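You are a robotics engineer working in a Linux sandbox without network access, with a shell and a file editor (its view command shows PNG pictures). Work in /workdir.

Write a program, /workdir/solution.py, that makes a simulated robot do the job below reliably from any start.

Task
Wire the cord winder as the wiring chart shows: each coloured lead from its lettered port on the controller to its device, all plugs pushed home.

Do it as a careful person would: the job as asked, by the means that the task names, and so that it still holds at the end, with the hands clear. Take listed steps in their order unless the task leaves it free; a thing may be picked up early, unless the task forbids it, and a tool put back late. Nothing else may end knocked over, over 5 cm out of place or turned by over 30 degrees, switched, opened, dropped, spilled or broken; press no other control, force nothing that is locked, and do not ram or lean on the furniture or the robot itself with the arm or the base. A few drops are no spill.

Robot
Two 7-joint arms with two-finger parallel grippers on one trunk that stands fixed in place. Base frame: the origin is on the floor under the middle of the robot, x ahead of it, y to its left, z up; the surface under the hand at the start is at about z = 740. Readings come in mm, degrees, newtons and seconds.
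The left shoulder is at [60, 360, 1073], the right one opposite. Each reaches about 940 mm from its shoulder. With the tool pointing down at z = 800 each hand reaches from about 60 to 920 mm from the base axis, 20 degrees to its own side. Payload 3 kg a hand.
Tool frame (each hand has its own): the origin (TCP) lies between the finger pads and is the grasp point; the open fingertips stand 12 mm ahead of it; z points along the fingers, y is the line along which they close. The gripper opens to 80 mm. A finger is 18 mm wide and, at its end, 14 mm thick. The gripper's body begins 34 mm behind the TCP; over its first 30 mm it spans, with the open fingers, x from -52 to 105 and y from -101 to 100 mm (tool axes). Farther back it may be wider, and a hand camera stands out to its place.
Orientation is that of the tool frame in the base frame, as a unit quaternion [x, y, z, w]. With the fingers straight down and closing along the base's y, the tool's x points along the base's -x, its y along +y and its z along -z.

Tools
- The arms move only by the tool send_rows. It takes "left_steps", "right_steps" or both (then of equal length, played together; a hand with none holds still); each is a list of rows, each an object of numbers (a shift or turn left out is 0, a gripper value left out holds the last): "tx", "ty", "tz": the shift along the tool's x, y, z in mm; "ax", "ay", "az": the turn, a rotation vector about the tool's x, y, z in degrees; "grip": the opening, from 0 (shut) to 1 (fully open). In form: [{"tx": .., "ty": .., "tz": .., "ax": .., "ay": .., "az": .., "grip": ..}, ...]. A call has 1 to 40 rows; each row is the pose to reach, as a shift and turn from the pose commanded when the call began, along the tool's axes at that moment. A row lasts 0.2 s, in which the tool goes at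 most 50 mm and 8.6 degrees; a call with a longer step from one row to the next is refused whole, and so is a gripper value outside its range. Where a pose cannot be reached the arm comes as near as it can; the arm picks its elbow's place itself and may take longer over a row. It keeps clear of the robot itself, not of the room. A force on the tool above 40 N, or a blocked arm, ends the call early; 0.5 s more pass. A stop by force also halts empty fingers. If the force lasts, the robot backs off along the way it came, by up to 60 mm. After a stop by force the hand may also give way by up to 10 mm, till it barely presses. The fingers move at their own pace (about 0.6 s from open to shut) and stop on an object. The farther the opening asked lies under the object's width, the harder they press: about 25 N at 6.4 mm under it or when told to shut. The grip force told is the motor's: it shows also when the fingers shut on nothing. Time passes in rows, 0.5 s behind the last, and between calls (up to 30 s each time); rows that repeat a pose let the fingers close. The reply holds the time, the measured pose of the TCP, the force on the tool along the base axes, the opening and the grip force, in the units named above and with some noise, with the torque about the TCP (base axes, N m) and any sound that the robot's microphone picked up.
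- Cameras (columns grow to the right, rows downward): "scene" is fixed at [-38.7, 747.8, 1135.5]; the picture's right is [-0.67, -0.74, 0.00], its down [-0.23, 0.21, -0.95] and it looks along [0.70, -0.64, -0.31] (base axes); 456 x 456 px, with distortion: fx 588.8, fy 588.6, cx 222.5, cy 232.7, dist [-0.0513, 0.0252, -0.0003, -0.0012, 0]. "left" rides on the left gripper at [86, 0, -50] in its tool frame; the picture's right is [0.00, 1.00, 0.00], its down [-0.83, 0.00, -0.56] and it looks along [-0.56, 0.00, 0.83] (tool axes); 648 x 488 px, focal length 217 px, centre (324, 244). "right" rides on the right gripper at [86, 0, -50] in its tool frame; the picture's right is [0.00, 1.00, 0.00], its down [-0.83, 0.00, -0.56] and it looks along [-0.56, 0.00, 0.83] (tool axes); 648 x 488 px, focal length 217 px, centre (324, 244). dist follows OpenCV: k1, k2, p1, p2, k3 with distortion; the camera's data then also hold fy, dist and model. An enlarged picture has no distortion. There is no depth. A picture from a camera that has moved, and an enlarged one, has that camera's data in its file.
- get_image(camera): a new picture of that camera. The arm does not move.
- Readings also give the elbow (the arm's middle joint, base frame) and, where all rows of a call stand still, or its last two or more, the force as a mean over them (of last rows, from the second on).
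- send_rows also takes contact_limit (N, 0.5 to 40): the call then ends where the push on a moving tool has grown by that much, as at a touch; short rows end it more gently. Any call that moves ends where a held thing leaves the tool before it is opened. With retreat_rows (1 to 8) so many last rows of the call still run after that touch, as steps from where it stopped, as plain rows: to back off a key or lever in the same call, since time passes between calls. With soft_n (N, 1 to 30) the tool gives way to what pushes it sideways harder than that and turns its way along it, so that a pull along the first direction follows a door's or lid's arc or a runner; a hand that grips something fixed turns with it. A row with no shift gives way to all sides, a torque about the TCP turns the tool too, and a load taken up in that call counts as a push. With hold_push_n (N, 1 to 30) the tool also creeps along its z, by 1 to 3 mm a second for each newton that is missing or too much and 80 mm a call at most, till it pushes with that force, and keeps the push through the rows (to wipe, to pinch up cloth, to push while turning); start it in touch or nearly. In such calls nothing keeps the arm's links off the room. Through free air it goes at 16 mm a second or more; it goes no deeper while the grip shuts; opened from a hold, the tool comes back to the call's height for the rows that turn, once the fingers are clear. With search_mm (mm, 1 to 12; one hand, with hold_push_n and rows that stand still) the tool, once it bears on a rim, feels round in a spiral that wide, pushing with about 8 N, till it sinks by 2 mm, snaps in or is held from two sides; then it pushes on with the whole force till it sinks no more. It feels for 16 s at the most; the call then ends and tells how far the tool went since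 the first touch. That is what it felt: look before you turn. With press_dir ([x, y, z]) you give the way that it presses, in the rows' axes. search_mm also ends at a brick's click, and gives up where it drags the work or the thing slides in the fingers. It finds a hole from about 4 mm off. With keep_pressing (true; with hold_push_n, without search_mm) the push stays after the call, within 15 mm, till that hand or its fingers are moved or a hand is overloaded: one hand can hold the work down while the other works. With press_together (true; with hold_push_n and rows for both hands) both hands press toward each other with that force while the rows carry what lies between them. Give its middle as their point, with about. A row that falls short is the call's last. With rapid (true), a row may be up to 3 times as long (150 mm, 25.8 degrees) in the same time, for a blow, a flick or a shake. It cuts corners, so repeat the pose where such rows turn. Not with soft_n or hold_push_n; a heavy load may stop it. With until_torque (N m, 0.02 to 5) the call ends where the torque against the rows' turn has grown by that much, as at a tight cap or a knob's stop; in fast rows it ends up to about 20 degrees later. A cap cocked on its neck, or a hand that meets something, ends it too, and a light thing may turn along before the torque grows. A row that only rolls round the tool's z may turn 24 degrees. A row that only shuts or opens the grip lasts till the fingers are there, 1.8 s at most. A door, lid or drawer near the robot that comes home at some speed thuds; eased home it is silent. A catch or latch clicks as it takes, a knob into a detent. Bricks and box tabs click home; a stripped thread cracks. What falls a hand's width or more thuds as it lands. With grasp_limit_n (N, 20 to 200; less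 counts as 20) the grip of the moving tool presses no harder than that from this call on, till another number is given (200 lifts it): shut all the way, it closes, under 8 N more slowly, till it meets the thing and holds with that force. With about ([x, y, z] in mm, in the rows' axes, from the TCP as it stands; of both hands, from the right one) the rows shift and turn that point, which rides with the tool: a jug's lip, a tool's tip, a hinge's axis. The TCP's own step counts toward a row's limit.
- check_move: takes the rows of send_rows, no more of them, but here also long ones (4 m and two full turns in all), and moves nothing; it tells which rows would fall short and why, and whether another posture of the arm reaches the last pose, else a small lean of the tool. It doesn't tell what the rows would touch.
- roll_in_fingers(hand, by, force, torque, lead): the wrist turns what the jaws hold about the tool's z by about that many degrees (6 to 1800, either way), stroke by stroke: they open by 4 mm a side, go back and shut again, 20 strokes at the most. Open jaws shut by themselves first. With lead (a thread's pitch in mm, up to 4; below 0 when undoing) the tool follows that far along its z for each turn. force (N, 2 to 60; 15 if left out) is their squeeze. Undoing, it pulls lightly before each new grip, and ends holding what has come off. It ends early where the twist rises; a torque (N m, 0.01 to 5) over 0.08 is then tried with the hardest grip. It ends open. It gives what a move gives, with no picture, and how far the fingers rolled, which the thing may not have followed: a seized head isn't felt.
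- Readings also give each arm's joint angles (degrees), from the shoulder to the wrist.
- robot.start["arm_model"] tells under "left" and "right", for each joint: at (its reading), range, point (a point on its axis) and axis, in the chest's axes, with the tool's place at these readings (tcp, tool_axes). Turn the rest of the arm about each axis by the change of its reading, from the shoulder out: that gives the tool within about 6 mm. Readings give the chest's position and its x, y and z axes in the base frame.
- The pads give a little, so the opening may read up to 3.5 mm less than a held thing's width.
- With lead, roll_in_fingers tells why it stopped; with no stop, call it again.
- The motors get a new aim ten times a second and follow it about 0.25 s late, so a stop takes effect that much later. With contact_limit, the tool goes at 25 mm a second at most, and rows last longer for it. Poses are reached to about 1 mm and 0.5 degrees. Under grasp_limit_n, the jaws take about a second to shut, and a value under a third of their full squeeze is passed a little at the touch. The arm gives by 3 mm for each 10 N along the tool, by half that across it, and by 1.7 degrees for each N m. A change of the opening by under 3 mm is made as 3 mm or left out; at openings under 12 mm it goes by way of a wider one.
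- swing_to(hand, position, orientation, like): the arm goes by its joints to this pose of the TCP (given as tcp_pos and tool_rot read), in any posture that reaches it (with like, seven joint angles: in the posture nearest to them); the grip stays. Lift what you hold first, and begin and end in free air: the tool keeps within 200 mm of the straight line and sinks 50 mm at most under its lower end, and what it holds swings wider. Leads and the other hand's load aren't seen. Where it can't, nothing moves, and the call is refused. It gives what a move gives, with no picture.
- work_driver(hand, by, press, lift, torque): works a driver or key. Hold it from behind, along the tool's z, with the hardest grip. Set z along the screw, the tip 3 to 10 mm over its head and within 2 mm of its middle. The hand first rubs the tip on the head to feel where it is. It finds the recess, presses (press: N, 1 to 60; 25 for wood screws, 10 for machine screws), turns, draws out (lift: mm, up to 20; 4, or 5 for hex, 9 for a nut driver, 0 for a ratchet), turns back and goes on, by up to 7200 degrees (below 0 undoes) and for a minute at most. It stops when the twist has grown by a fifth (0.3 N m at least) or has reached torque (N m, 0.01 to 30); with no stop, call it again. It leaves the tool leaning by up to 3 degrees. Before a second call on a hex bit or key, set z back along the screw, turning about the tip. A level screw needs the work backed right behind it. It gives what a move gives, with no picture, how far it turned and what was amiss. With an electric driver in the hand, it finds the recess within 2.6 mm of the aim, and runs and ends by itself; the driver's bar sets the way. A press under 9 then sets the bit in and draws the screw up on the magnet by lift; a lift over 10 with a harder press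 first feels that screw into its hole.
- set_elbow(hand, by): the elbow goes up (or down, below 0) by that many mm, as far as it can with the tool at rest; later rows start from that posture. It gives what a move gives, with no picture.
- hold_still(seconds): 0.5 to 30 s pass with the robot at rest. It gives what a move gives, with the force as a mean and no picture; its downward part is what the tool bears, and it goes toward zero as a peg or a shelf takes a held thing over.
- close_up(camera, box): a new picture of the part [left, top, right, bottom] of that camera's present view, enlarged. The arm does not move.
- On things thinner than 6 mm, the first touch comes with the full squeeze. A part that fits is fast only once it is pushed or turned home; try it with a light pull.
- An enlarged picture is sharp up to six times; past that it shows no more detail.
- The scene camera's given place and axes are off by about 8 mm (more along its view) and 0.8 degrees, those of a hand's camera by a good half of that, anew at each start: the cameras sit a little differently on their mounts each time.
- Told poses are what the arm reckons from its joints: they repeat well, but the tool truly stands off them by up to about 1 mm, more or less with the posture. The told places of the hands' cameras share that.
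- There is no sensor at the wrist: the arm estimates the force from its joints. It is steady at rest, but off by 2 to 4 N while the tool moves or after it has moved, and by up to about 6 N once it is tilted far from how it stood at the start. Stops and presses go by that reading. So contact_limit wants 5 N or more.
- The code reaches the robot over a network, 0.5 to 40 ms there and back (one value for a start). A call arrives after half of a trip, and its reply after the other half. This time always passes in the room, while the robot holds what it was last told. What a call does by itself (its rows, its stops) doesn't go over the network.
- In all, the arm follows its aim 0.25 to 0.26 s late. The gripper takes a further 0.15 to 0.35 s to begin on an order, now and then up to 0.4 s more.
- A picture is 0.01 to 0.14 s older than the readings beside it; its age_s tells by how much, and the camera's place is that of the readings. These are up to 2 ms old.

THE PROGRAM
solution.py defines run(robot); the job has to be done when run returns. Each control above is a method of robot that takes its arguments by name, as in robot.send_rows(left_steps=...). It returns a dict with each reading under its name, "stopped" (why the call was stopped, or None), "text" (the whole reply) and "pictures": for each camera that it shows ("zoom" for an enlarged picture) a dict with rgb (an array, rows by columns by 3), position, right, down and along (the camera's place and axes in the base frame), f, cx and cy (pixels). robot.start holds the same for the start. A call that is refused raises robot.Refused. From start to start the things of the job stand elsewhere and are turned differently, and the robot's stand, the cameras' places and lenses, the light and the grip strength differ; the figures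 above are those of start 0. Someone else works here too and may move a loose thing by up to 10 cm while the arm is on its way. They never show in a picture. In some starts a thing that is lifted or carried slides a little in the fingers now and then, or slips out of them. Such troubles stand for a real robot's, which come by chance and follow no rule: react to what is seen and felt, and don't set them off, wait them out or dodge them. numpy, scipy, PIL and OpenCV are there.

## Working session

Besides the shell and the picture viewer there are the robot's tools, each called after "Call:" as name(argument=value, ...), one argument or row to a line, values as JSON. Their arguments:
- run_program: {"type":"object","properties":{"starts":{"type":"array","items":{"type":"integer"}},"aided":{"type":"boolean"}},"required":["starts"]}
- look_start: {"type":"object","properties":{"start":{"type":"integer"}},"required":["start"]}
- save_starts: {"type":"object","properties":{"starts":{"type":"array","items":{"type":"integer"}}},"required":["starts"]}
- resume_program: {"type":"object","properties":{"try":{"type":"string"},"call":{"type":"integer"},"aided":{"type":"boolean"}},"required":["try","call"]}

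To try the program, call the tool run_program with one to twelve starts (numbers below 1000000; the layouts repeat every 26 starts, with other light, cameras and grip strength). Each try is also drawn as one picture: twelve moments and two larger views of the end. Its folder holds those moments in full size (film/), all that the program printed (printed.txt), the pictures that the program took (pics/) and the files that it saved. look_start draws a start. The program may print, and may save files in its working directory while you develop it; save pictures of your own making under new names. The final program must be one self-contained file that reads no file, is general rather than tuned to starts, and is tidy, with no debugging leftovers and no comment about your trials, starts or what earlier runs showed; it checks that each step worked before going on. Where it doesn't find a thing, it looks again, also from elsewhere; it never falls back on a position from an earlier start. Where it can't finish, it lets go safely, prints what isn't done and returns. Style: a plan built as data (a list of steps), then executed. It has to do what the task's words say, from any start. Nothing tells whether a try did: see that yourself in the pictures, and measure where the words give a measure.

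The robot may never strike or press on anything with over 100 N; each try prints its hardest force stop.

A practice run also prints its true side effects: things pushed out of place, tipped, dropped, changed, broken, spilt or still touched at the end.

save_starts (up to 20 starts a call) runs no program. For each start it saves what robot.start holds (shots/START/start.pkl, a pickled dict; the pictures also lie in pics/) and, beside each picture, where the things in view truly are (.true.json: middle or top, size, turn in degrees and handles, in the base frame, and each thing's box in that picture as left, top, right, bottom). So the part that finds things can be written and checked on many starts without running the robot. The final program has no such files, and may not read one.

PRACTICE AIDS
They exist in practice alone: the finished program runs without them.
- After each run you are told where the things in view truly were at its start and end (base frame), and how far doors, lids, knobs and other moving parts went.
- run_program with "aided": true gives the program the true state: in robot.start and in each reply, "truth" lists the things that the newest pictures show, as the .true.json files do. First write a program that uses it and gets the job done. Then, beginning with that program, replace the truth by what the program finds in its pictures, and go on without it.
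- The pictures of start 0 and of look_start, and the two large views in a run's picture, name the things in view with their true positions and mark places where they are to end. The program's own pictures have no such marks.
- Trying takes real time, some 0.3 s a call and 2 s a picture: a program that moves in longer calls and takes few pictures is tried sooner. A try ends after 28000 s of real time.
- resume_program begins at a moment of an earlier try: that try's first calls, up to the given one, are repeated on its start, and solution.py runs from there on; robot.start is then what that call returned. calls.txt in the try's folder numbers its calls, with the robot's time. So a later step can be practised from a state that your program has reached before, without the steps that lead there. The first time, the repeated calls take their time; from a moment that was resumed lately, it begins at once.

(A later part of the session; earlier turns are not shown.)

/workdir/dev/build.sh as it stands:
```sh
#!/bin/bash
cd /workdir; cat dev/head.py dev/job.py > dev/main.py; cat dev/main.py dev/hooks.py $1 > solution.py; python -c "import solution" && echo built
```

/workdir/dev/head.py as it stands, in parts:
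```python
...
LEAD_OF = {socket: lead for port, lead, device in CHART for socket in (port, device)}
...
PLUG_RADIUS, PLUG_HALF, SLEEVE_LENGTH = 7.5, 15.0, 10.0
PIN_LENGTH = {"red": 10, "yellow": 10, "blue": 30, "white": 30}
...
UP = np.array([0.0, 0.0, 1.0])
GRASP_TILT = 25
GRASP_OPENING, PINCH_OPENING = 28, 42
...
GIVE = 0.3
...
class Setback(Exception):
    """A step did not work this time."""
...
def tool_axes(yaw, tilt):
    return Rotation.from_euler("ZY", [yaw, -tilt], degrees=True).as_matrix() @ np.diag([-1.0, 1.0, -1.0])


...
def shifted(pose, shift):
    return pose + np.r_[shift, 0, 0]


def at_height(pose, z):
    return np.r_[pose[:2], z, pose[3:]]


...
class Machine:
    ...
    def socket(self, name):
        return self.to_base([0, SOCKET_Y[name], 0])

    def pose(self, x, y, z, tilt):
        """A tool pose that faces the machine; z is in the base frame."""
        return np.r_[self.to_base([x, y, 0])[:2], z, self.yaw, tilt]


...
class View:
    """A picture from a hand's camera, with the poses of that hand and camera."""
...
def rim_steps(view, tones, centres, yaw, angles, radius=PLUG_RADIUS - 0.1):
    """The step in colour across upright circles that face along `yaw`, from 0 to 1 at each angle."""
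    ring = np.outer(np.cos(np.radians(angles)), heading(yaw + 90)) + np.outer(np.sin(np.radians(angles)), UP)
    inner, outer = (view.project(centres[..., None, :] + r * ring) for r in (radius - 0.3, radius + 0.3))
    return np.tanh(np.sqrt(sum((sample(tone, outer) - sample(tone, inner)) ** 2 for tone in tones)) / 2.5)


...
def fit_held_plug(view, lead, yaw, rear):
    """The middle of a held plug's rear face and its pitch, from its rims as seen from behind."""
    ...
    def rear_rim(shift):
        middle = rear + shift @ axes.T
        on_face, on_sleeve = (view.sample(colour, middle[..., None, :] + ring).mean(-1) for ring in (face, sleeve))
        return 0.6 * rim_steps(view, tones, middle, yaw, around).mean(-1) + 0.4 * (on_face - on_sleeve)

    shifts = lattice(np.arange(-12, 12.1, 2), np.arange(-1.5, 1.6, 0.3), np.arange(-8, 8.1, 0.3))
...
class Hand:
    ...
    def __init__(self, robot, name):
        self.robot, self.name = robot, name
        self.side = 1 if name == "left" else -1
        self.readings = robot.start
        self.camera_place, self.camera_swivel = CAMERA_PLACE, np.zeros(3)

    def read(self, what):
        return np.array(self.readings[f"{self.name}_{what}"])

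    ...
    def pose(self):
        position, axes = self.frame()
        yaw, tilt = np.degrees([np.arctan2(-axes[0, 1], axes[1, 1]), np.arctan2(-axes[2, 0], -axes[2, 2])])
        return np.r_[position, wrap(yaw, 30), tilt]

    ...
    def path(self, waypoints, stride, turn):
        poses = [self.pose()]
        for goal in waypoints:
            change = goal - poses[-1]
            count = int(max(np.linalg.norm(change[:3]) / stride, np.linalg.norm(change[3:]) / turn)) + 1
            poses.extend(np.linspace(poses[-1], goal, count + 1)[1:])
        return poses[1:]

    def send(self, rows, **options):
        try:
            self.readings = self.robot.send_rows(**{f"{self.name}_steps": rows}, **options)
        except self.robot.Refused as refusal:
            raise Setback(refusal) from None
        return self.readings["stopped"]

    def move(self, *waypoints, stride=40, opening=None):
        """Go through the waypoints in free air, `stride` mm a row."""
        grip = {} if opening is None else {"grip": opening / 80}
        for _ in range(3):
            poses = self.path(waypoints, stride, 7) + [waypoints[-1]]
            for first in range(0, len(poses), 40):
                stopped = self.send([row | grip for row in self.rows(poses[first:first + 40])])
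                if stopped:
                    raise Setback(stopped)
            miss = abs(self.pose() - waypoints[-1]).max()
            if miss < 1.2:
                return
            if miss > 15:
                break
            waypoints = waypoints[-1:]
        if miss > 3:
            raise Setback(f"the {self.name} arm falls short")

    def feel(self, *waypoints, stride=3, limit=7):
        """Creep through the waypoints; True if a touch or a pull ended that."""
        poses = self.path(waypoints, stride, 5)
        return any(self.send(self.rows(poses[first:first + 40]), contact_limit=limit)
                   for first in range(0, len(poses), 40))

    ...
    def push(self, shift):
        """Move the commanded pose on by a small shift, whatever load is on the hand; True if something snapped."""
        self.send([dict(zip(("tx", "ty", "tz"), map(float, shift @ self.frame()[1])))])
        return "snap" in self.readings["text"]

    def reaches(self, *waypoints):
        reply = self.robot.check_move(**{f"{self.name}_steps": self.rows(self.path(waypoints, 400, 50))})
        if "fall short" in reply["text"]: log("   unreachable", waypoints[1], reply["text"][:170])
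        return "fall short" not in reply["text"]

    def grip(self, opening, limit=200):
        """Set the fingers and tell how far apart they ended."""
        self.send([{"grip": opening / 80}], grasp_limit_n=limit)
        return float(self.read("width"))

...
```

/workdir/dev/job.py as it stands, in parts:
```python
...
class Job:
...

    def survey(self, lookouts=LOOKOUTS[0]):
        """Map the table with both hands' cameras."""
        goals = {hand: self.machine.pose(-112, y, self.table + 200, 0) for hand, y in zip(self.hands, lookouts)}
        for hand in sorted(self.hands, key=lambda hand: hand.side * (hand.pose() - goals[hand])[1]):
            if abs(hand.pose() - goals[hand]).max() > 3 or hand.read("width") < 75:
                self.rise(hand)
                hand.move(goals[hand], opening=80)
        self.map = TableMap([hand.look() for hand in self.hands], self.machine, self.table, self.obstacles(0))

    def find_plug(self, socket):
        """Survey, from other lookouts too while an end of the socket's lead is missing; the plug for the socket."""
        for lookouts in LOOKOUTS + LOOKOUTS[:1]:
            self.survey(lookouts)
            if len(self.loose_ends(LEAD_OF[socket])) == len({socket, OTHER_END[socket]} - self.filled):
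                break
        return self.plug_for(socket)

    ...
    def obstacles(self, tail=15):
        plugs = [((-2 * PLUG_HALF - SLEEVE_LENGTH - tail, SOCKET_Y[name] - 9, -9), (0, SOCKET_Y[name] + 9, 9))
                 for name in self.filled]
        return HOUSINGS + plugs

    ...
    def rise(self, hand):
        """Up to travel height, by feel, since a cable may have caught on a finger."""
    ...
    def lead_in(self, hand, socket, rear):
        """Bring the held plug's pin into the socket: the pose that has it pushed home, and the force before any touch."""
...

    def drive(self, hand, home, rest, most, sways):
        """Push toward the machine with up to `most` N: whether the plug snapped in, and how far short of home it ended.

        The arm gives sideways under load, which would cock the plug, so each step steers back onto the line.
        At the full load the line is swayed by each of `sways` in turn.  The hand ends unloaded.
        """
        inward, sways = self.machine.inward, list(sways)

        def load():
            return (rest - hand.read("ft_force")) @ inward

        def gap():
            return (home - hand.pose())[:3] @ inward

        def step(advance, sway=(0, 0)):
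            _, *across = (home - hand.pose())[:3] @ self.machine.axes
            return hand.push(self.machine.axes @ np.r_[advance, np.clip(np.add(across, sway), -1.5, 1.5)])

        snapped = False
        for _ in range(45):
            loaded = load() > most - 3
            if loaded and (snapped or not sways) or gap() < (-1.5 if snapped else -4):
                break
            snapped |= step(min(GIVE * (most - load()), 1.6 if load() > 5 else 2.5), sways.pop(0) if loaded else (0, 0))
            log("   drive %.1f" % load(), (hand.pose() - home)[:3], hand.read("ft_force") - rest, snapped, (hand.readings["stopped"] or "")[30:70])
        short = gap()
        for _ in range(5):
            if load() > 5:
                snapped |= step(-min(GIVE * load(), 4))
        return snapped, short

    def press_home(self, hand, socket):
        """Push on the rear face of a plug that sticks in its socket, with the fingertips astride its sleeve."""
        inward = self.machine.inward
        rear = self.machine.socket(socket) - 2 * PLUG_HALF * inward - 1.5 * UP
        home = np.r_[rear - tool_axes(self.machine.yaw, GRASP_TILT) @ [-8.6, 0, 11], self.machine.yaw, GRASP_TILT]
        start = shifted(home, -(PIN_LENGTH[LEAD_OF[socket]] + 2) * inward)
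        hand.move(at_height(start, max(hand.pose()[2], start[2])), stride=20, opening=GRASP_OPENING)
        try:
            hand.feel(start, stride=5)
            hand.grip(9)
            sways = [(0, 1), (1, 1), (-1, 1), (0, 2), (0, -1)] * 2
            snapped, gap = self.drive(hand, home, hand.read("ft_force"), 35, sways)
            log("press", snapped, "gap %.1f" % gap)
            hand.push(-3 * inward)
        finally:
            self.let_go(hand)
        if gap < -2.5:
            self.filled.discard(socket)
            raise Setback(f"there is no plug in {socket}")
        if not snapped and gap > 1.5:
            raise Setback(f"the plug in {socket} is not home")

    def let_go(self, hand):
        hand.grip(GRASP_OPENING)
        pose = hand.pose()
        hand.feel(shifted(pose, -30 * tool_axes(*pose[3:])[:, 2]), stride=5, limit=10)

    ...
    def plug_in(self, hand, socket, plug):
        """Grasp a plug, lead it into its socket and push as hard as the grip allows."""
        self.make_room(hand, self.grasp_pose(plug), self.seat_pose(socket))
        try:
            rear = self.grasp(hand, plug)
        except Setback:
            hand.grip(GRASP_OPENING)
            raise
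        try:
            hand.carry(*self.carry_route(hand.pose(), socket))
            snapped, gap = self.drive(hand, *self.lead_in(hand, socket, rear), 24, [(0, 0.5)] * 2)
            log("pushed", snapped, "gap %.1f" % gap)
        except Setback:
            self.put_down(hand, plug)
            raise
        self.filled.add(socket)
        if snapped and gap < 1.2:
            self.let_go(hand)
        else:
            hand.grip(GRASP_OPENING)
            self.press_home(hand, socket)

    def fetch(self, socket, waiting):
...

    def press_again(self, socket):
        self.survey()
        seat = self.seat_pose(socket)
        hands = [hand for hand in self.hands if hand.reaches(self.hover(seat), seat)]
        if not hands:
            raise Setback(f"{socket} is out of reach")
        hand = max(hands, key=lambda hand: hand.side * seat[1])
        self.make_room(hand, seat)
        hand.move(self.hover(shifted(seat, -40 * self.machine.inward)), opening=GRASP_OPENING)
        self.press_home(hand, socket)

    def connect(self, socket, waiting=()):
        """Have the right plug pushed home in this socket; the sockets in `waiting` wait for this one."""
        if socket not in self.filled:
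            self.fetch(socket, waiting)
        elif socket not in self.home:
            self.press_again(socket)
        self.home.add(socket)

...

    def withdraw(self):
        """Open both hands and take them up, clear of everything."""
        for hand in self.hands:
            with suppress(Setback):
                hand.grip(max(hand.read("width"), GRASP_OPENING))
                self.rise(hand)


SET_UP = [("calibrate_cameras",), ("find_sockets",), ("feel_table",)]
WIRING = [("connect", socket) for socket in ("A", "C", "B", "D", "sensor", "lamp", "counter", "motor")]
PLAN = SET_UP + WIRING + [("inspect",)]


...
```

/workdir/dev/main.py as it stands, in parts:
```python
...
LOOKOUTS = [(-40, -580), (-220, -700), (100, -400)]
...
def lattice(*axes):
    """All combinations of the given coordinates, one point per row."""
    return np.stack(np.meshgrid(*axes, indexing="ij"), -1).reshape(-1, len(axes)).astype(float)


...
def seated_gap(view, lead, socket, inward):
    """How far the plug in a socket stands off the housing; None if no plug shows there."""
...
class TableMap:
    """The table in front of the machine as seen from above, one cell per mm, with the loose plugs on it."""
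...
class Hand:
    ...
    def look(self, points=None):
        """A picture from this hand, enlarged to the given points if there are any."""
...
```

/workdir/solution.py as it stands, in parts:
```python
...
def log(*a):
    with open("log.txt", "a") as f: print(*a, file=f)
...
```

View /workdir/dev/g.png

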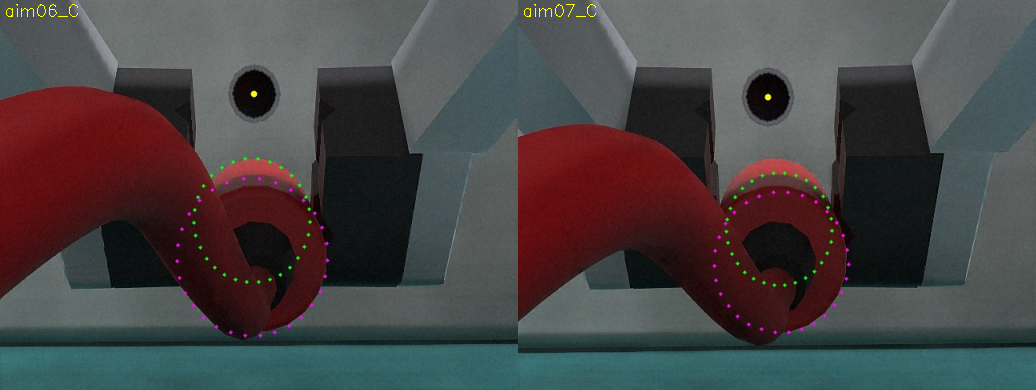

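```bash
cd /workdir; cat > dev/aimtest.py <<'EOF'
import sys,glob,pickle,re,numpy as np
sys.path.insert(0,'/workdir')
import importlib.util
def load(path,name):
    spec=importlib.util.spec_from_file_location(name,path); m=importlib.util.module_from_spec(spec); sys.modules[name]=m; spec.loader.exec_module(m); return m
S=load('/workdir/solution.py','S')
np.set_printoptions(precision=1,suppress=True)
rows=[]
for d in sorted(sum((glob.glob('/workdir/runs/'+a) for a in sys.argv[1:]),[])):
    lines=[l for l in open(d+'/log.txt') if l.startswith('aim ')]
    for f,l in zip(sorted(glob.glob(d+'/aim*.pkl')),lines):
        p=pickle.load(open(f,'rb')); v=S.View.__new__(S.View); v.__dict__.update(p); v.rgb=v.rgb.astype(np.float32)
        diff=np.array([float(x) for x in re.search(r'rear \[(.*?)\]',l).group(1).split()])
        prior=p['rear']-diff
        r,pitch,cl,ev=S.fit_held_plug(v,S.LEAD_OF[p['name']],p['yaw'],prior)
        rows.append(np.r_[r-prior,pitch,cl,ev])
        if np.abs(r-p['rear']).max()>1.0 or abs(pitch-p['pitch'])>1.5 or cl<0.75 or abs(pitch)>5:
            print(f[14:],'old',diff,p['pitch'],'new',r-prior,pitch,'%.2f %.2f'%(cl,ev))
rows=np.array(rows); print(len(rows),np.percentile(rows,[2,10,50,90,98],axis=0).round(2).tolist())
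EOF
python - <<'EOF'
s=open('/workdir/dev/head.py').read()
old='''        return 0.6 * rim_steps(view, tones, middle, yaw, around).mean(-1) + 0.4 * (on_face - on_sleeve)
'''
new='''        oddness = abs(shift + [0.5, 0, 0]) @ [0.012, 0.05, 0]
        return 0.6 * rim_steps(view, tones, middle, yaw, around).mean(-1) + 0.4 * (on_face - on_sleeve) - oddness
'''
assert old in s
open('/workdir/dev/head.py','w').write(s.replace(old,new))
EOF
dev/build.sh; time python dev/aimtest.py '018_*' '019_*'
```

```text
built
018_start0/aim10_D.pkl old [-3.   0.1  0.4] 13.25 new [-1.2  0.   0.5] 13.0 0.70 0.15
018_start0/aim11_D.pkl old [-1.  -0.1  0.6] 12.5 new [-1.2 -0.1  0.7] 12.25 0.75 0.16
018_start0/aim12_D.pkl old [-2.7  0.   0.4] 13.25 new [-1.2 -0.1  0.5] 13.25 0.77 0.16
018_start0/aim14_D.pkl old [-2.8  0.1 -1.2] 1.25 new [-1.3 -0.  -1.5] 1.75 0.70 0.63
018_start0/aim24_motor.pkl old [-0.1  0.  -2.3] 4.25 new [-1.2  0.  -2. ] 3.75 0.88 0.68
018_start1/aim05_C.pkl old [-0.2  0.2 -1. ] 0.5 new [-1.2  0.2 -0.8] 0.25 0.88 0.47
018_start1/aim08_B.pkl old [-0.2  0.3 -1.2] 0.5 new [-1.2  0.3 -1. ] 0.0 0.78 0.33
018_start1/aim10_D.pkl old [-2.8  0.3  0.2] -1.0 new [-1.3  0.1 -0.2] -0.5 0.86 0.66
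018_start1/aim14_lamp.pkl old [ 0.1  0.2 -1.2] 1.0 new [-1.2  0.1 -0.8] 0.25 0.89 0.49
018_start1/aim17_counter.pkl old [ 0.   0.3 -0.3] -0.5 new [-1.2  0.3  0. ] -0.75 0.84 0.35
018_start2/aim11_D.pkl old [-2.4  0.2 -0.1] -0.25 new [-1.3  0.  -0.4] 0.25 0.85 0.66
018_start2/aim13_sensor.pkl old [-2.4 -0.1 -0.5] 0.0 new [-1.2  0.  -0.9] 0.5 0.86 0.67
018_start3/aim02_A.pkl old [ 0.3 -0.1 -0.7] 0.75 new [-1.2 -0.1 -0.3] 0.25 0.88 0.62
018_start3/aim05_C.pkl old [-0.1 -0.1 -1.2] 0.0 new [-1.2 -0.1 -1. ] -0.25 0.86 0.57
018_start3/aim07_B.pkl old [ 1.  -0.  -1.4] -1.5 new [-0.5 -0.  -0.9] -2.25 0.85 0.40
018_start3/aim13_lamp.pkl old [ 0.5 -0.1 -1.3] 0.0 new [-1.2 -0.1 -0.9] -0.5 0.88 0.57
019_start10/aim12_sensor.pkl old [-2.6  0.1 -0.7] 0.5 new [-1.3  0.  -1. ] 1.0 0.85 0.62
019_start10/aim16_lamp.pkl old [ 2.   0.2 -1.7] 0.5 new [ 0.3  0.2 -1.3] 0.0 0.86 0.67
019_start11/aim02_A.pkl old [ 0.6 -0.1 -1.1] 1.75 new [-1.2 -0.1 -0.5] 1.0 0.89 0.51
019_start11/aim05_C.pkl old [ 0.1 -0.1 -1.5] -1.25 new [-1.2 -0.1 -1.1] -1.75 0.89 0.47
019_start11/aim07_B.pkl old [ 0.6 -0.1 -0.8] 0.0 new [-1.2 -0.1 -0.1] -0.75 0.83 0.31
019_start11/aim12_sensor.pkl old [-2.7 -0.1  0. ] -0.5 new [-1.3 -0.  -0.5] 0.0 0.86 0.67
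019_start11/aim15_lamp.pkl old [ 1.3 -0.  -2.4] 3.5 new [-0.7 -0.  -1.8] 2.75 0.88 0.59
019_start4/aim05_C.pkl old [-4.2  0.  -0.3] -0.5 new [-1.3 -0.  -0.9] 0.5 0.72 0.50
019_start4/aim06_C.pkl old [ 2.8 -0.2 -1.7] 1.75 new [-1.3 -0.1 -0.9] 0.5 0.74 0.48
019_start4/aim09_B.pkl old [-0.3 -0.  -0.5] -0.75 new [-0.7 -0.  -0.5] -0.75 0.64 0.23
019_start4/aim11_D.pkl old [-3.6  0.   0.6] -0.25 new [-1.2 -0.  -0.2] 1.0 0.81 0.71
019_start4/aim13_sensor.pkl old [-2.9 -0.3 -0.6] -0.5 new [-1.3 -0.  -1.2] 0.75 0.67 0.53
019_start4/aim15_lamp.pkl old [ 0.3 -0.  -0.8] 0.75 new [-1.2 -0.  -0.5] 0.25 0.86 0.45
019_start5/aim06_C.pkl old [-5.7  0.3  0.5] -1.5 new [-1.3 -0.  -0.6] 0.0 0.67 0.58
019_start5/aim07_C.pkl old [ 5.3 -0.7 -2.1] -1.75 new [-1.3 -0.1 -0.5] -0.25 0.69 0.63
019_start5/aim09_B.pkl old [ 0.5 -0.   0. ] -0.75 new [-0.  -0.   0.1] -1.0 0.71 0.48
019_start5/aim14_sensor.pkl old [-2.9 -0.1  0. ] -0.25 new [-1.2 -0.1 -0.4] 0.25 0.85 0.72
019_start6/aim03_A.pkl old [ 0.2  0.2 -0.3] 0.0 new [-1.2  0.2  0.1] -0.5 0.87 0.64
019_start6/aim08_B.pkl old [-2.8  0.3 -0.3] -1.5 new [-1.3  0.2 -0.7] -1.0 0.46 0.42
019_start6/aim10_D.pkl old [ 0.8  0.1 -2.6] 1.25 new [-0.9  0.1 -2.2] 0.75 0.85 0.71
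019_start6/aim12_sensor.pkl old [ 1.   0.2 -1.2] 0.5 new [-1.2  0.2 -0.6] -0.25 0.83 0.73
019_start6/aim14_lamp.pkl old [ 0.   0.3 -0.7] 0.0 new [-1.2  0.3 -0.4] -0.5 0.89 0.68
019_start6/aim19_motor.pkl old [ 0.   0.1 -2. ] 0.0 new [-1.2  0.1 -1.7] -0.5 0.88 0.59
019_start7/aim03_A.pkl old [ 1.8  0.2 -2.1] 0.25 new [-0.7  0.1 -1.2] -1.0 0.85 0.62
019_start7/aim09_B.pkl old [ 1.2  0.1 -1.7] 0.5 new [-0.1  0.1 -1.4] 0.25 0.72 0.49
019_start7/aim11_D.pkl old [-0.8 -0.1 -1. ] 0.0 new [-1.2 -0.1 -0.9] -0.25 0.56 0.73
019_start7/aim20_motor.pkl old [ 1.2 -0.1 -1. ] 0.25 new [-1.  -0.  -0.5] -0.5 0.88 0.65
019_start8/aim03_A.pkl old [ 6.7  0.  -5.5] 13.25 new [ 5.6 -0.  -5.3] 12.75 0.78 0.65
019_start8/aim04_A.pkl old [ 6.4  0.  -5.3] 10.75 new [ 5. -0. -5.] 10.25 0.80 0.63
019_start8/aim07_C.pkl old [ 0.1 -0.2 -0.9] 0.5 new [-1.3 -0.  -0.8] 0.5 0.87 0.60
019_start8/aim11_D.pkl old [ 0.4  0.  -1.4] 3.25 new [-0.7 -0.  -1.2] 2.75 0.80 0.69
019_start9/aim03_A.pkl old [-2.8  0.2  1.8] -4.75 new [-1.3  0.1  1.4] -4.25 0.84 0.58
019_start9/aim21_motor.pkl old [ 0.2  0.1 -0.7] 0.5 new [-1.2  0.1 -0.3] 0.0 0.89 0.59
102 [[-1.28, -0.14, -2.23, -2.24, 0.64, 0.16], [-1.27, -0.08, -1.26, -0.75, 0.72, 0.33], [-1.25, 0.01, -0.59, 0.0, 0.86, 0.59], [-0.91, 0.19, 0.07, 1.68, 0.89, 0.7], [0.29, 0.26, 0.66, 12.74, 0.91, 0.73]]
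real	0m17.333s
user	0m15.871s
sys	0m1.583s
```

```bash
cd /workdir; python - <<'EOF'
s=open('/workdir/dev/head.py').read()
s=s.replace("oddness = abs(shift + [0.5, 0, 0]) @ [0.012, 0.05, 0]","oddness = np.minimum(shift ** 2 @ [0.003, 0.05, 0], 0.12)")
s=s.replace('''            raise Setback(refusal) from None
        return self.readings["stopped"]
''','''            raise Setback(refusal) from None
        self.snapped |= "snap" in self.readings["text"]
        return self.readings["stopped"]
''')
s=s.replace('''        self.readings = robot.start
''','''        self.readings, self.snapped = robot.start, False
''')
s=s.replace('''whatever load is on the hand; True if something snapped."""''','''whatever load is on the hand."""''')
s=s.replace('''        return "snap" in self.readings["text"]

    def reaches''','''
    def reaches''')
s=s.replace('''        if miss > 3:
            raise Setback(f"the {self.name} arm falls short")
''','''        if miss > 3:
            log("short", self.pose(), waypoints[-1], self.read("joint angles"))
            raise Setback(f"the {self.name} arm falls short")
''')
open('/workdir/dev/head.py','w').write(s)

s=open('dev/job.py').read()
old=s[s.index('    def drive(self'):s.index('    def let_go(self')]
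new='''    def drive(self, hand, home, rest, most, sways):
        """Push toward the machine with up to `most` N; True if the plug snapped in and then met its stop.

        The arm gives sideways under load, which would cock the plug, so each step steers back onto the line.
        At the full load the line is swayed by each of `sways` in turn.  The hand ends unloaded.
        """
        inward, sways = self.machine.inward, list(sways)

        def load():
            return (rest - hand.read("ft_force")) @ inward

        def step(advance, sway=(0, 0)):
            _, *across = (home - hand.pose())[:3] @ self.machine.axes
            hand.push(self.machine.axes @ np.r_[advance, np.clip(np.add(across, sway), -1.5, 1.5)])
            log("   drive %.1f" % load(), (hand.pose() - home)[:3], hand.read("ft_force") - rest, hand.snapped, (hand.readings["stopped"] or "")[30:70])

        hand.snapped = False
        for _ in range(45):
            loaded = load() > most - 3
            if hand.snapped or loaded and not sways or (hand.pose() - home)[:3] @ inward > 6:
                break
            step(min(GIVE * (most - load()), 1.6 if load() > 5 else 2.5), sways.pop(0) if loaded else (0, 0))
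        sliding = load()
        for _ in range(4):
            if hand.snapped and load() < min(sliding + 7, most):
                step(1.5)
        stopped = hand.snapped and load() > sliding + 4.5
        for _ in range(5):
            if load() > 5:
                step(-min(GIVE * load(), 4))
        return stopped

    def press_home(self, hand, socket, snapped):
        """Push on the rear face of the plug in a socket, with the fingertips astride its sleeve."""
        inward = self.machine.inward
        rear = self.machine.socket(socket) - 2 * PLUG_HALF * inward - 1.5 * UP
        home = np.r_[rear - tool_axes(self.machine.yaw, GRASP_TILT) @ [-8.6, 0, 11], self.machine.yaw, GRASP_TILT]
        start = shifted(home, -(PIN_LENGTH[LEAD_OF[socket]] + 2) * inward)
        sways = [] if snapped else [(0, 1), (1, 1), (-1, 1), (0, 2), (0, -1)] * 2
        hand.move(at_height(start, max(hand.pose()[2], start[2])), stride=20, opening=GRASP_OPENING)
        try:
            hand.feel(start, stride=5)
            hand.grip(9)
            self.drive(hand, home, hand.read("ft_force"), 34, sways)
            gap = (home - hand.pose())[:3] @ inward
            log("press", hand.snapped, "gap %.1f" % gap)
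            hand.push(-3 * inward)
        finally:
            self.let_go(hand)
        if gap < -4:
            self.filled.discard(socket)
            raise Setback(f"there is no plug in {socket}")
        if gap > 3.5 or gap > 2 and not (snapped or hand.snapped):
            raise Setback(f"the plug in {socket} is not home")

'''
s=s.replace(old,new)
s=s.replace('''            snapped, gap = self.drive(hand, *self.lead_in(hand, socket, rear), 24, [(0, 0.5)] * 2)
            log("pushed", snapped, "gap %.1f" % gap)
''','''            at_stop = self.drive(hand, *self.lead_in(hand, socket, rear), 24, [(0, 0.5)] * 2)
            log("pushed", hand.snapped, at_stop)
''')
s=s.replace('''        if snapped and gap < 1.2:
            self.let_go(hand)
        else:
            hand.grip(GRASP_OPENING)
            self.press_home(hand, socket)
''','''        if at_stop:
            self.let_go(hand)
        else:
            hand.grip(GRASP_OPENING)
            self.press_home(hand, socket, hand.snapped)
''')
open('dev/job.py','w').write(s)
EOF
grep -n "press_home\|self.home" dev/job.py
```

```text
11:        self.filled, self.home = set(), set()
381:    def press_home(self, hand, socket, snapped):
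441:            self.press_home(hand, socket, hand.snapped)
474:        self.press_home(hand, socket)
480:        elif socket not in self.home:
482:        self.home.add(socket)
488:        for socket in sorted(self.home, key=SOCKET_Y.get):
494:                self.home.discard(socket)
495:        for socket in sorted(set(SOCKET_Y) - self.home):
```

```bash
cd /workdir; python - <<'EOF'
s=open('dev/job.py').read()
s=s.replace("def press_home(self, hand, socket, snapped):","def press_home(self, hand, socket):")
s=s.replace("sways = [] if snapped else","sways = [] if socket in self.home else")
s=s.replace('''        if gap < -4:
            self.filled.discard(socket)
            raise Setback(f"there is no plug in {socket}")
        if gap > 3.5 or gap > 2 and not (snapped or hand.snapped):
            raise Setback(f"the plug in {socket} is not home")
''','''        if gap < -4:
            self.filled.discard(socket)
        if not -4 <= gap < (3.5 if hand.snapped or socket in self.home else 2):
            self.home.discard(socket)
            raise Setback(f"no plug is home in {socket}")
        self.home.add(socket)
''')
s=s.replace('''        self.filled.add(socket)
        if at_stop:
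''','''        self.filled.add(socket)
        if hand.snapped:
            self.home.add(socket)
        if at_stop:
''')
s=s.replace("self.press_home(hand, socket, hand.snapped)","self.press_home(hand, socket)")
old=s[s.index('    def survey(self'):s.index('    def find_plug(self')]
new='''    def go_to_lookouts(self, lookouts=LOOKOUTS[0]):
        goals = {hand: self.machine.pose(-112, y, self.table + 200, 0) for hand, y in zip(self.hands, lookouts)}
        for hand in sorted(self.hands, key=lambda hand: hand.side * (hand.pose() - goals[hand])[1]):
            if abs(hand.pose() - goals[hand]).max() > 3 or hand.read("width") < 75:
                self.rise(hand)
                hand.move(goals[hand], opening=80)

    def survey(self, lookouts=LOOKOUTS[0]):
        """Map the table with both hands' cameras."""
        self.go_to_lookouts(lookouts)
        self.map = TableMap([hand.look() for hand in self.hands], self.machine, self.table, self.obstacles(0))

'''
s=s.replace(old,new)
s=s.replace('''    def press_again(self, socket):
        self.survey()
''','''    def press_again(self, socket):
        self.go_to_lookouts()
''')
old=s[s.index('        self.home.add(socket)\n\n    def inspect'):s.index('    def withdraw(self')]
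new='''
    def inspect(self, socket):
        """Look at a plug once more, and see to it if it stands off its housing or is gone."""
        if socket in self.home:
            self.go_to_lookouts()
            place = self.machine.socket(socket)
            hand = min(self.hands, key=lambda hand: abs(hand.pose()[1] - place[1]))
            view = hand.look(place + lattice([-70, 10], [-30, 30], [-10, 10]))
            gap = seated_gap(view, LEAD_OF[socket], place, self.machine.inward)
            if gap is None or gap > 1.5:
                self.press_again(socket)
        self.connect(socket)

'''
s=s.replace(old,new)
s=s.replace('''WIRING = [("connect", socket) for socket in ("A", "C", "B", "D", "sensor", "lamp", "counter", "motor")]
PLAN = SET_UP + WIRING + [("inspect",)]
''','''ORDER = ["A", "C", "B", "D", "sensor", "lamp", "counter", "motor"]
PLAN = SET_UP + [(action, socket) for action in ("connect", "connect", "inspect") for socket in ORDER]
''')
open('dev/job.py','w').write(s)
EOF
dev/build.sh; python dev/aimtest.py '018_*' '019_*' | grep -E "start5|start4|start8|start6|^1" | cut -c1-120
```

```text
built
019_start4/aim05_C.pkl old [-4.2  0.  -0.3] -0.5 new [-0.3 -0.2 -1.1] 0.5 0.73 0.50
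019_start4/aim06_C.pkl old [ 2.8 -0.2 -1.7] 1.75 new [-0.2 -0.2 -0.8] 0.25 0.75 0.46
019_start4/aim09_B.pkl old [-0.3 -0.  -0.5] -0.75 new [-0.3 -0.  -0.5] -0.75 0.65 0.23
019_start4/aim11_D.pkl old [-3.6  0.   0.6] -0.25 new [-1.2 -0.1 -0.2] 0.75 0.81 0.71
019_start4/aim13_sensor.pkl old [-2.9 -0.3 -0.6] -0.5 new [-1.1 -0.  -1.3] 1.0 0.67 0.53
019_start5/aim06_C.pkl old [-5.7  0.3  0.5] -1.5 new [-1.3 -0.  -0.6] 0.0 0.67 0.58
019_start5/aim07_C.pkl old [ 5.3 -0.7 -2.1] -1.75 new [-0.8 -0.1 -0.6] 0.0 0.69 0.63
019_start5/aim09_B.pkl old [ 0.5 -0.   0. ] -0.75 new [ 0.2 -0.   0.1] -1.0 0.72 0.47
019_start5/aim14_sensor.pkl old [-2.9 -0.1  0. ] -0.25 new [-1.1 -0.1 -0.5] 0.5 0.85 0.73
019_start6/aim08_B.pkl old [-2.8  0.3 -0.3] -1.5 new [-1.2  0.3 -0.8] -0.75 0.46 0.43
019_start6/aim12_sensor.pkl old [ 1.   0.2 -1.2] 0.5 new [-0.3  0.2 -0.8] 0.0 0.84 0.73
019_start8/aim03_A.pkl old [ 6.7  0.  -5.5] 13.25 new [ 4.2 -0.  -4.9] 12.0 0.77 0.65
019_start8/aim04_A.pkl old [ 6.4  0.  -5.3] 10.75 new [ 3.7 -0.  -4.7] 9.5 0.79 0.64
102 [[-1.36, -0.19, -2.42, -1.99, 0.65, 0.16], [-1.21, -0.11, -1.4, -0.75, 0.74, 0.33], [-0.78, 0.03, -0.71, 0.25, 0.87,
```

Call:
run_program(
  starts=[12,13,14,15,16,17,18],
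  aided=true,
)

```text
start 12: the program ran to its end; ended at 660 s after 414 calls; force stops 0; side effects: none; picture: runs/020_start12/film.png
truly, at the start (base frame, mm): red lead middle [745.0, -104.0, 743.0]; red plug middle [755.0, 173.0, 747.0], turned -2.0 degrees; red plug middle [734.0, -382.0, 747.0], turned 177.0 degrees; blue lead middle [661.0, -111.0, 743.0]; blue plug middle [649.0, 176.0, 747.0], turned 4.0 degrees; blue plug middle [672.0, -399.0, 747.0], turned 5.0 degrees; yellow lead middle [697.0, -14.0, 743.0]; yellow plug middle [717.0, 263.0, 747.0], turned 174.0 degrees; yellow plug middle [707.0, -289.0, 747.0], turned 10.0 degrees; white lead middle [584.0, 53.0, 743.0]; white plug middle [589.0, 341.0, 747.0], turned 0.0 degrees; white plug middle [578.0, -235.0, 747.0], turned 174.0 degrees
truly, at the end (base frame, mm): red lead middle [684.0, -179.0, 765.0]; red plug middle [772.0, -83.0, 780.0], turned 92.0 degrees; red plug middle [772.0, -380.0, 780.0], turned -90.0 degrees; blue lead middle [665.0, -109.0, 757.0]; blue plug middle [782.0, -37.0, 780.0], turned -94.0 degrees; blue plug middle [782.0, -245.0, 780.0], turned 90.0 degrees; yellow lead middle [688.0, 54.0, 760.0]; yellow plug middle [772.0, 240.0, 780.0], turned -90.0 degrees; yellow plug middle [772.0, 9.0, 780.0], turned -90.0 degrees; white lead middle [637.0, -5.0, 757.0]; white plug middle [782.0, 120.0, 780.0], turned -89.0 degrees; white plug middle [782.0, -129.0, 780.0], turned -97.0 degrees; red bobbin middle [677.0, -679.0, 766.0], turned -90.0 degrees; red bobbin middle [757.0, -679.0, 766.0], turned -90.0 degrees; gold bobbin middle [677.0, -747.0, 766.0], turned -90.0 degrees
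All eight plugs are home.

start 13: the program ran to its end; ended at 698 s after 440 calls; force stops 0; side effects: none; picture: runs/020_start13/film.png
truly, at the start (base frame, mm): red lead middle [748.0, 0.0, 743.0]; red plug middle [759.0, 277.0, 747.0], turned -2.0 degrees; red plug middle [737.0, -278.0, 747.0], turned 177.0 degrees; blue lead middle [668.0, -75.0, 743.0]; blue plug middle [572.0, 190.0, 747.0], turned 35.0 degrees; blue plug middle [714.0, -359.0, 747.0], turned -172.0 degrees; yellow lead middle [681.0, 46.0, 744.0]; yellow plug middle [702.0, 323.0, 747.0], turned -4.0 degrees; yellow plug middle [661.0, -229.0, 747.0], turned 180.0 degrees; white lead middle [622.0, 79.0, 743.0]; white plug middle [644.0, 366.0, 747.0], turned -3.0 degrees; white plug middle [599.0, -208.0, 747.0], turned 3.0 degrees
truly, at the end (base frame, mm): red lead middle [685.0, -134.0, 765.0]; red plug middle [772.0, -33.0, 780.0], turned 91.0 degrees; red plug middle [772.0, -330.0, 780.0], turned 87.0 degrees; blue lead middle [651.0, -105.0, 759.0]; blue plug middle [782.0, 13.0, 780.0], turned -90.0 degrees; blue plug middle [782.0, -195.0, 780.0], turned 90.0 degrees; yellow lead middle [693.0, 104.0, 760.0]; yellow plug middle [772.0, 290.0, 780.0], turned -91.0 degrees; yellow plug middle [772.0, 59.0, 780.0], turned -91.0 degrees; white lead middle [637.0, 44.0, 758.0]; white plug middle [782.0, 170.0, 780.0], turned -88.0 degrees; white plug middle [782.0, -79.0, 780.0], turned 110.0 degrees; red bobbin middle [677.0, -629.0, 766.0], turned -90.0 degrees; red bobbin middle [757.0, -629.0, 766.0], turned -90.0 degrees; gold bobbin middle [677.0, -697.0, 766.0], turned -90.0 degrees
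connect B - the blue plug is no longer where it was seen
connect B - the blue plug is no longer where it was seen
All eight plugs are home.

start 14: the program ran to its end; ended at 621 s after 399 calls; force stops 0; side effects: none; picture: runs/020_start14/film.png
truly, at the start (base frame, mm): red lead middle [752.0, -141.0, 743.0]; red plug middle [748.0, 137.0, 747.0], turned 1.0 degrees; red plug middle [756.0, -419.0, 747.0], turned -180.0 degrees; blue lead middle [645.0, -142.0, 744.0]; blue plug middle [618.0, 143.0, 747.0], turned -1.0 degrees; blue plug middle [660.0, -428.0, 747.0], turned -177.0 degrees; yellow lead middle [646.0, -123.0, 743.0]; yellow plug middle [684.0, 153.0, 747.0], turned 170.0 degrees; yellow plug middle [610.0, -398.0, 747.0], turned -7.0 degrees; white lead middle [627.0, 54.0, 743.0]; white plug middle [675.0, 338.0, 747.0], turned -9.0 degrees; white plug middle [579.0, -230.0, 747.0], turned -5.0 degrees
truly, at the end (base frame, mm): red lead middle [676.0, -180.0, 758.0]; red plug middle [771.0, -83.0, 780.0], turned -88.0 degrees; red plug middle [772.0, -380.0, 780.0], turned -92.0 degrees; blue lead middle [637.0, -130.0, 757.0]; blue plug middle [782.0, -37.0, 780.0], turned -88.0 degrees; blue plug middle [782.0, -245.0, 780.0], turned -90.0 degrees; yellow lead middle [659.0, 74.0, 762.0]; yellow plug middle [772.0, 240.0, 780.0], turned 89.0 degrees; yellow plug middle [772.0, 9.0, 780.0], turned 91.0 degrees; white lead middle [645.0, 20.0, 761.0]; white plug middle [782.0, 120.0, 780.0], turned -89.0 degrees; white plug middle [782.0, -129.0, 780.0], turned -96.0 degrees; red bobbin middle [677.0, -679.0, 766.0], turned -90.0 degrees; red bobbin middle [757.0, -679.0, 766.0], turned -90.0 degrees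; wiring chart middle [1027.0, -94.0, 873.0], turned -81.0 degrees
connect motor - the plug slipped or its cable is caught
All eight plugs are home.

start 15: the program ran to its end; ended at 651 s after 423 calls; force stops 0; side effects: none; picture: runs/020_start15/film.png
truly, at the start (base frame, mm): red lead middle [727.0, 101.0, 743.0]; red plug middle [708.0, 377.0, 747.0], turned 10.0 degrees; red plug middle [726.0, -177.0, 747.0], turned 179.0 degrees; blue lead middle [689.0, -82.0, 743.0]; blue plug middle [643.0, 199.0, 747.0], turned 17.0 degrees; blue plug middle [744.0, -363.0, 747.0], turned 12.0 degrees; yellow lead middle [705.0, 225.0, 744.0]; yellow plug middle [757.0, 496.0, 747.0], turned 172.0 degrees; yellow plug middle [595.0, -24.0, 747.0], turned -38.0 degrees; white lead middle [675.0, 110.0, 744.0]; white plug middle [658.0, 397.0, 747.0], turned 1.0 degrees; white plug middle [673.0, -176.0, 747.0], turned -177.0 degrees
truly, at the end (base frame, mm): red lead middle [725.0, -28.0, 757.0]; red plug middle [772.0, 67.0, 780.0], turned -93.0 degrees; red plug middle [772.0, -230.0, 780.0], turned -89.0 degrees; blue lead middle [655.0, -39.0, 756.0]; blue plug middle [782.0, 113.0, 780.0], turned -101.0 degrees; blue plug middle [782.0, -95.0, 780.0], turned -91.0 degrees; yellow lead middle [715.0, 216.0, 759.0]; yellow plug middle [772.0, 390.0, 780.0], turned 90.0 degrees; yellow plug middle [772.0, 159.0, 780.0], turned 91.0 degrees; white lead middle [677.0, 117.0, 758.0]; white plug middle [782.0, 270.0, 780.0], turned -90.0 degrees; white plug middle [782.0, 21.0, 780.0], turned -92.0 degrees; red bobbin middle [677.0, -529.0, 766.0], turned -90.0 degrees; red bobbin middle [757.0, -529.0, 766.0], turned -90.0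 degrees; wiring chart middle [1024.0, 21.0, 873.0], turned -105.0 degrees; gold bobbin middle [677.0, -597.0, 766.0], turned -90.0 degrees
connect counter - there is no room for the fingers at the blue plug
All eight plugs are home.

start 16: the program ran to its end; ended at 555 s after 361 calls; force stops 0; side effects: none; picture: runs/020_start16/film.png
truly, at the start (base frame, mm): red lead middle [623.0, -84.0, 743.0]; red plug middle [632.0, 191.0, 747.0], turned 0.0 degrees; red plug middle [659.0, -357.0, 747.0], turned -163.0 degrees; blue lead middle [581.0, -169.0, 744.0]; blue plug middle [566.0, 111.0, 747.0], turned -166.0 degrees; blue plug middle [598.0, -454.0, 747.0], turned 6.0 degrees; yellow lead middle [553.0, 8.0, 744.0]; yellow plug middle [546.0, 282.0, 747.0], turned 180.0 degrees; yellow plug middle [565.0, -263.0, 747.0], turned 12.0 degrees; white lead middle [496.0, -28.0, 743.0]; white plug middle [490.0, 259.0, 747.0], turned 2.0 degrees; white plug middle [501.0, -316.0, 747.0], turned 176.0 degrees
truly, at the end (base frame, mm): red lead middle [586.0, -128.0, 764.0]; red plug middle [672.0, -33.0, 780.0], turned -92.0 degrees; red plug middle [672.0, -330.0, 780.0], turned -90.0 degrees; blue lead middle [545.0, -117.0, 757.0]; blue plug middle [682.0, 13.0, 780.0], turned 89.0 degrees; blue plug middle [682.0, -195.0, 780.0], turned 91.0 degrees; yellow lead middle [588.0, 103.0, 765.0]; yellow plug middle [672.0, 290.0, 780.0], turned 98.0 degrees; yellow plug middle [672.0, 59.0, 780.0], turned 87.0 degrees; white lead middle [547.0, 23.0, 758.0]; white plug middle [682.0, 170.0, 780.0], turned -90.0 degrees; white plug middle [682.0, -79.0, 780.0], turned -95.0 degrees; red bobbin middle [577.0, -629.0,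 766.0], turned -90.0 degrees; red bobbin middle [657.0, -629.0, 766.0], turned -90.0 degrees; white bobbin middle [657.0, -697.0, 766.0], turned -90.0 degrees
All eight plugs are home.

start 17: the program ran to its end; ended at 749 s after 470 calls; force stops 0; side effects: none; picture: runs/020_start17/film.png
truly, at the start (base frame, mm): red lead middle [730.0, -57.0, 743.0]; red plug middle [722.0, 220.0, 747.0], turned 2.0 degrees; red plug middle [736.0, -335.0, 747.0], turned -179.0 degrees; blue lead middle [673.0, -150.0, 744.0]; blue plug middle [655.0, 135.0, 747.0], turned -170.0 degrees; blue plug middle [680.0, -436.0, 747.0], turned 0.0 degrees; yellow lead middle [691.0, 59.0, 743.0]; yellow plug middle [683.0, 337.0, 747.0], turned 8.0 degrees; yellow plug middle [701.0, -219.0, 747.0], turned 4.0 degrees; white lead middle [666.0, -59.0, 744.0]; white plug middle [668.0, 228.0, 747.0], turned 2.0 degrees; white plug middle [660.0, -346.0, 747.0], turned 180.0 degrees; red bobbin middle [677.0, -679.0, 766.0], turned -90.0 degrees
truly, at the end (base frame, mm): red lead middle [714.0, -182.0, 761.0]; red plug middle [772.0, -83.0, 780.0], turned 89.0 degrees; red plug middle [772.0, -380.0, 780.0], turned -90.0 degrees; blue lead middle [654.0, -126.0, 757.0]; blue plug middle [782.0, -37.0, 780.0], turned -95.0 degrees; blue plug middle [782.0, -245.0, 780.0], turned 90.0 degrees; yellow lead middle [724.0, 49.0, 765.0]; yellow plug middle [772.0, 240.0, 780.0], turned -89.0 degrees; yellow plug middle [772.0, 9.0, 780.0], turned 94.0 degrees; white lead middle [664.0, -33.0, 756.0]; white plug middle [782.0, 120.0, 780.0], turned -90.0 degrees; white plug middle [782.0, -129.0, 780.0], turned -91.0 degrees; red bobbin middle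 [677.0, -679.0, 766.0], turned -90.0 degrees; red bobbin middle [757.0, -679.0, 766.0], turned -90.0 degrees; wiring chart middle [1034.0, -160.0, 873.0], turned -73.0 degrees; gold bobbin middle [677.0, -747.0, 766.0], turned -90.0 degrees
connect B - the blue plug is not between the fingers
connect B - the blue plug is not between the fingers
connect B - the plug slipped or its cable is caught
connect B - the blue plug is not between the fingers
All eight plugs are home.

start 18: the program ran to its end; ended at 756 s after 457 calls; force stops 0; side effects: none; picture: runs/020_start18/film.png
truly, at the start (base frame, mm): red lead middle [748.0, 15.0, 744.0]; red plug middle [731.0, 292.0, 747.0], turned 3.0 degrees; red plug middle [753.0, -262.0, 747.0], turned -177.0 degrees; blue lead middle [685.0, -120.0, 744.0]; blue plug middle [651.0, 165.0, 747.0], turned -179.0 degrees; blue plug middle [713.0, -406.0, 747.0], turned 1.0 degrees; yellow lead middle [692.0, 56.0, 744.0]; yellow plug middle [665.0, 332.0, 747.0], turned -177.0 degrees; yellow plug middle [762.0, -210.0, 747.0], turned 22.0 degrees; white lead middle [710.0, -104.0, 743.0]; white plug middle [760.0, 177.0, 747.0], turned -8.0 degrees; white plug middle [646.0, -382.0, 747.0], turned 171.0 degrees; red bobbin middle [677.0, -629.0, 766.0], turned -90.0 degrees; red bobbin middle [757.0, -629.0, 766.0], turned -90.0 degrees
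truly, at the end (base frame, mm): red lead middle [674.0, -132.0, 764.0]; red plug middle [772.0, -33.0, 780.0], turned -90.0 degrees; red plug middle [772.0, -330.0, 780.0], turned 82.0 degrees; blue lead middle [652.0, -86.0, 762.0]; blue plug middle [782.0, 13.0, 780.0], turned -89.0 degrees; blue plug middle [782.0, -195.0, 780.0], turned -94.0 degrees; yellow lead middle [660.0, 121.0, 761.0]; yellow plug middle [772.0, 290.0, 780.0], turned -89.0 degrees; yellow plug middle [772.0, 59.0, 780.0], turned 93.0 degrees; white lead middle [689.0, -13.0, 758.0]; white plug middle [782.0, 170.0, 780.0], turned 91.0 degrees; white plug middle [782.0, -79.0, 780.0], turned -90.0 degrees; red bobbin middle [677.0, -629.0, 766.0], turned -90.0 degrees; red bobbin middle [757.0, -629.0, 766.0], turned -90.0 degrees; wiring chart middle [1045.0, 32.0, 873.0], turned -75.0 degrees
connect A - there is no room for the fingers at the yellow plug
connect D - no loose white plug is in sight
All eight plugs are home.
```

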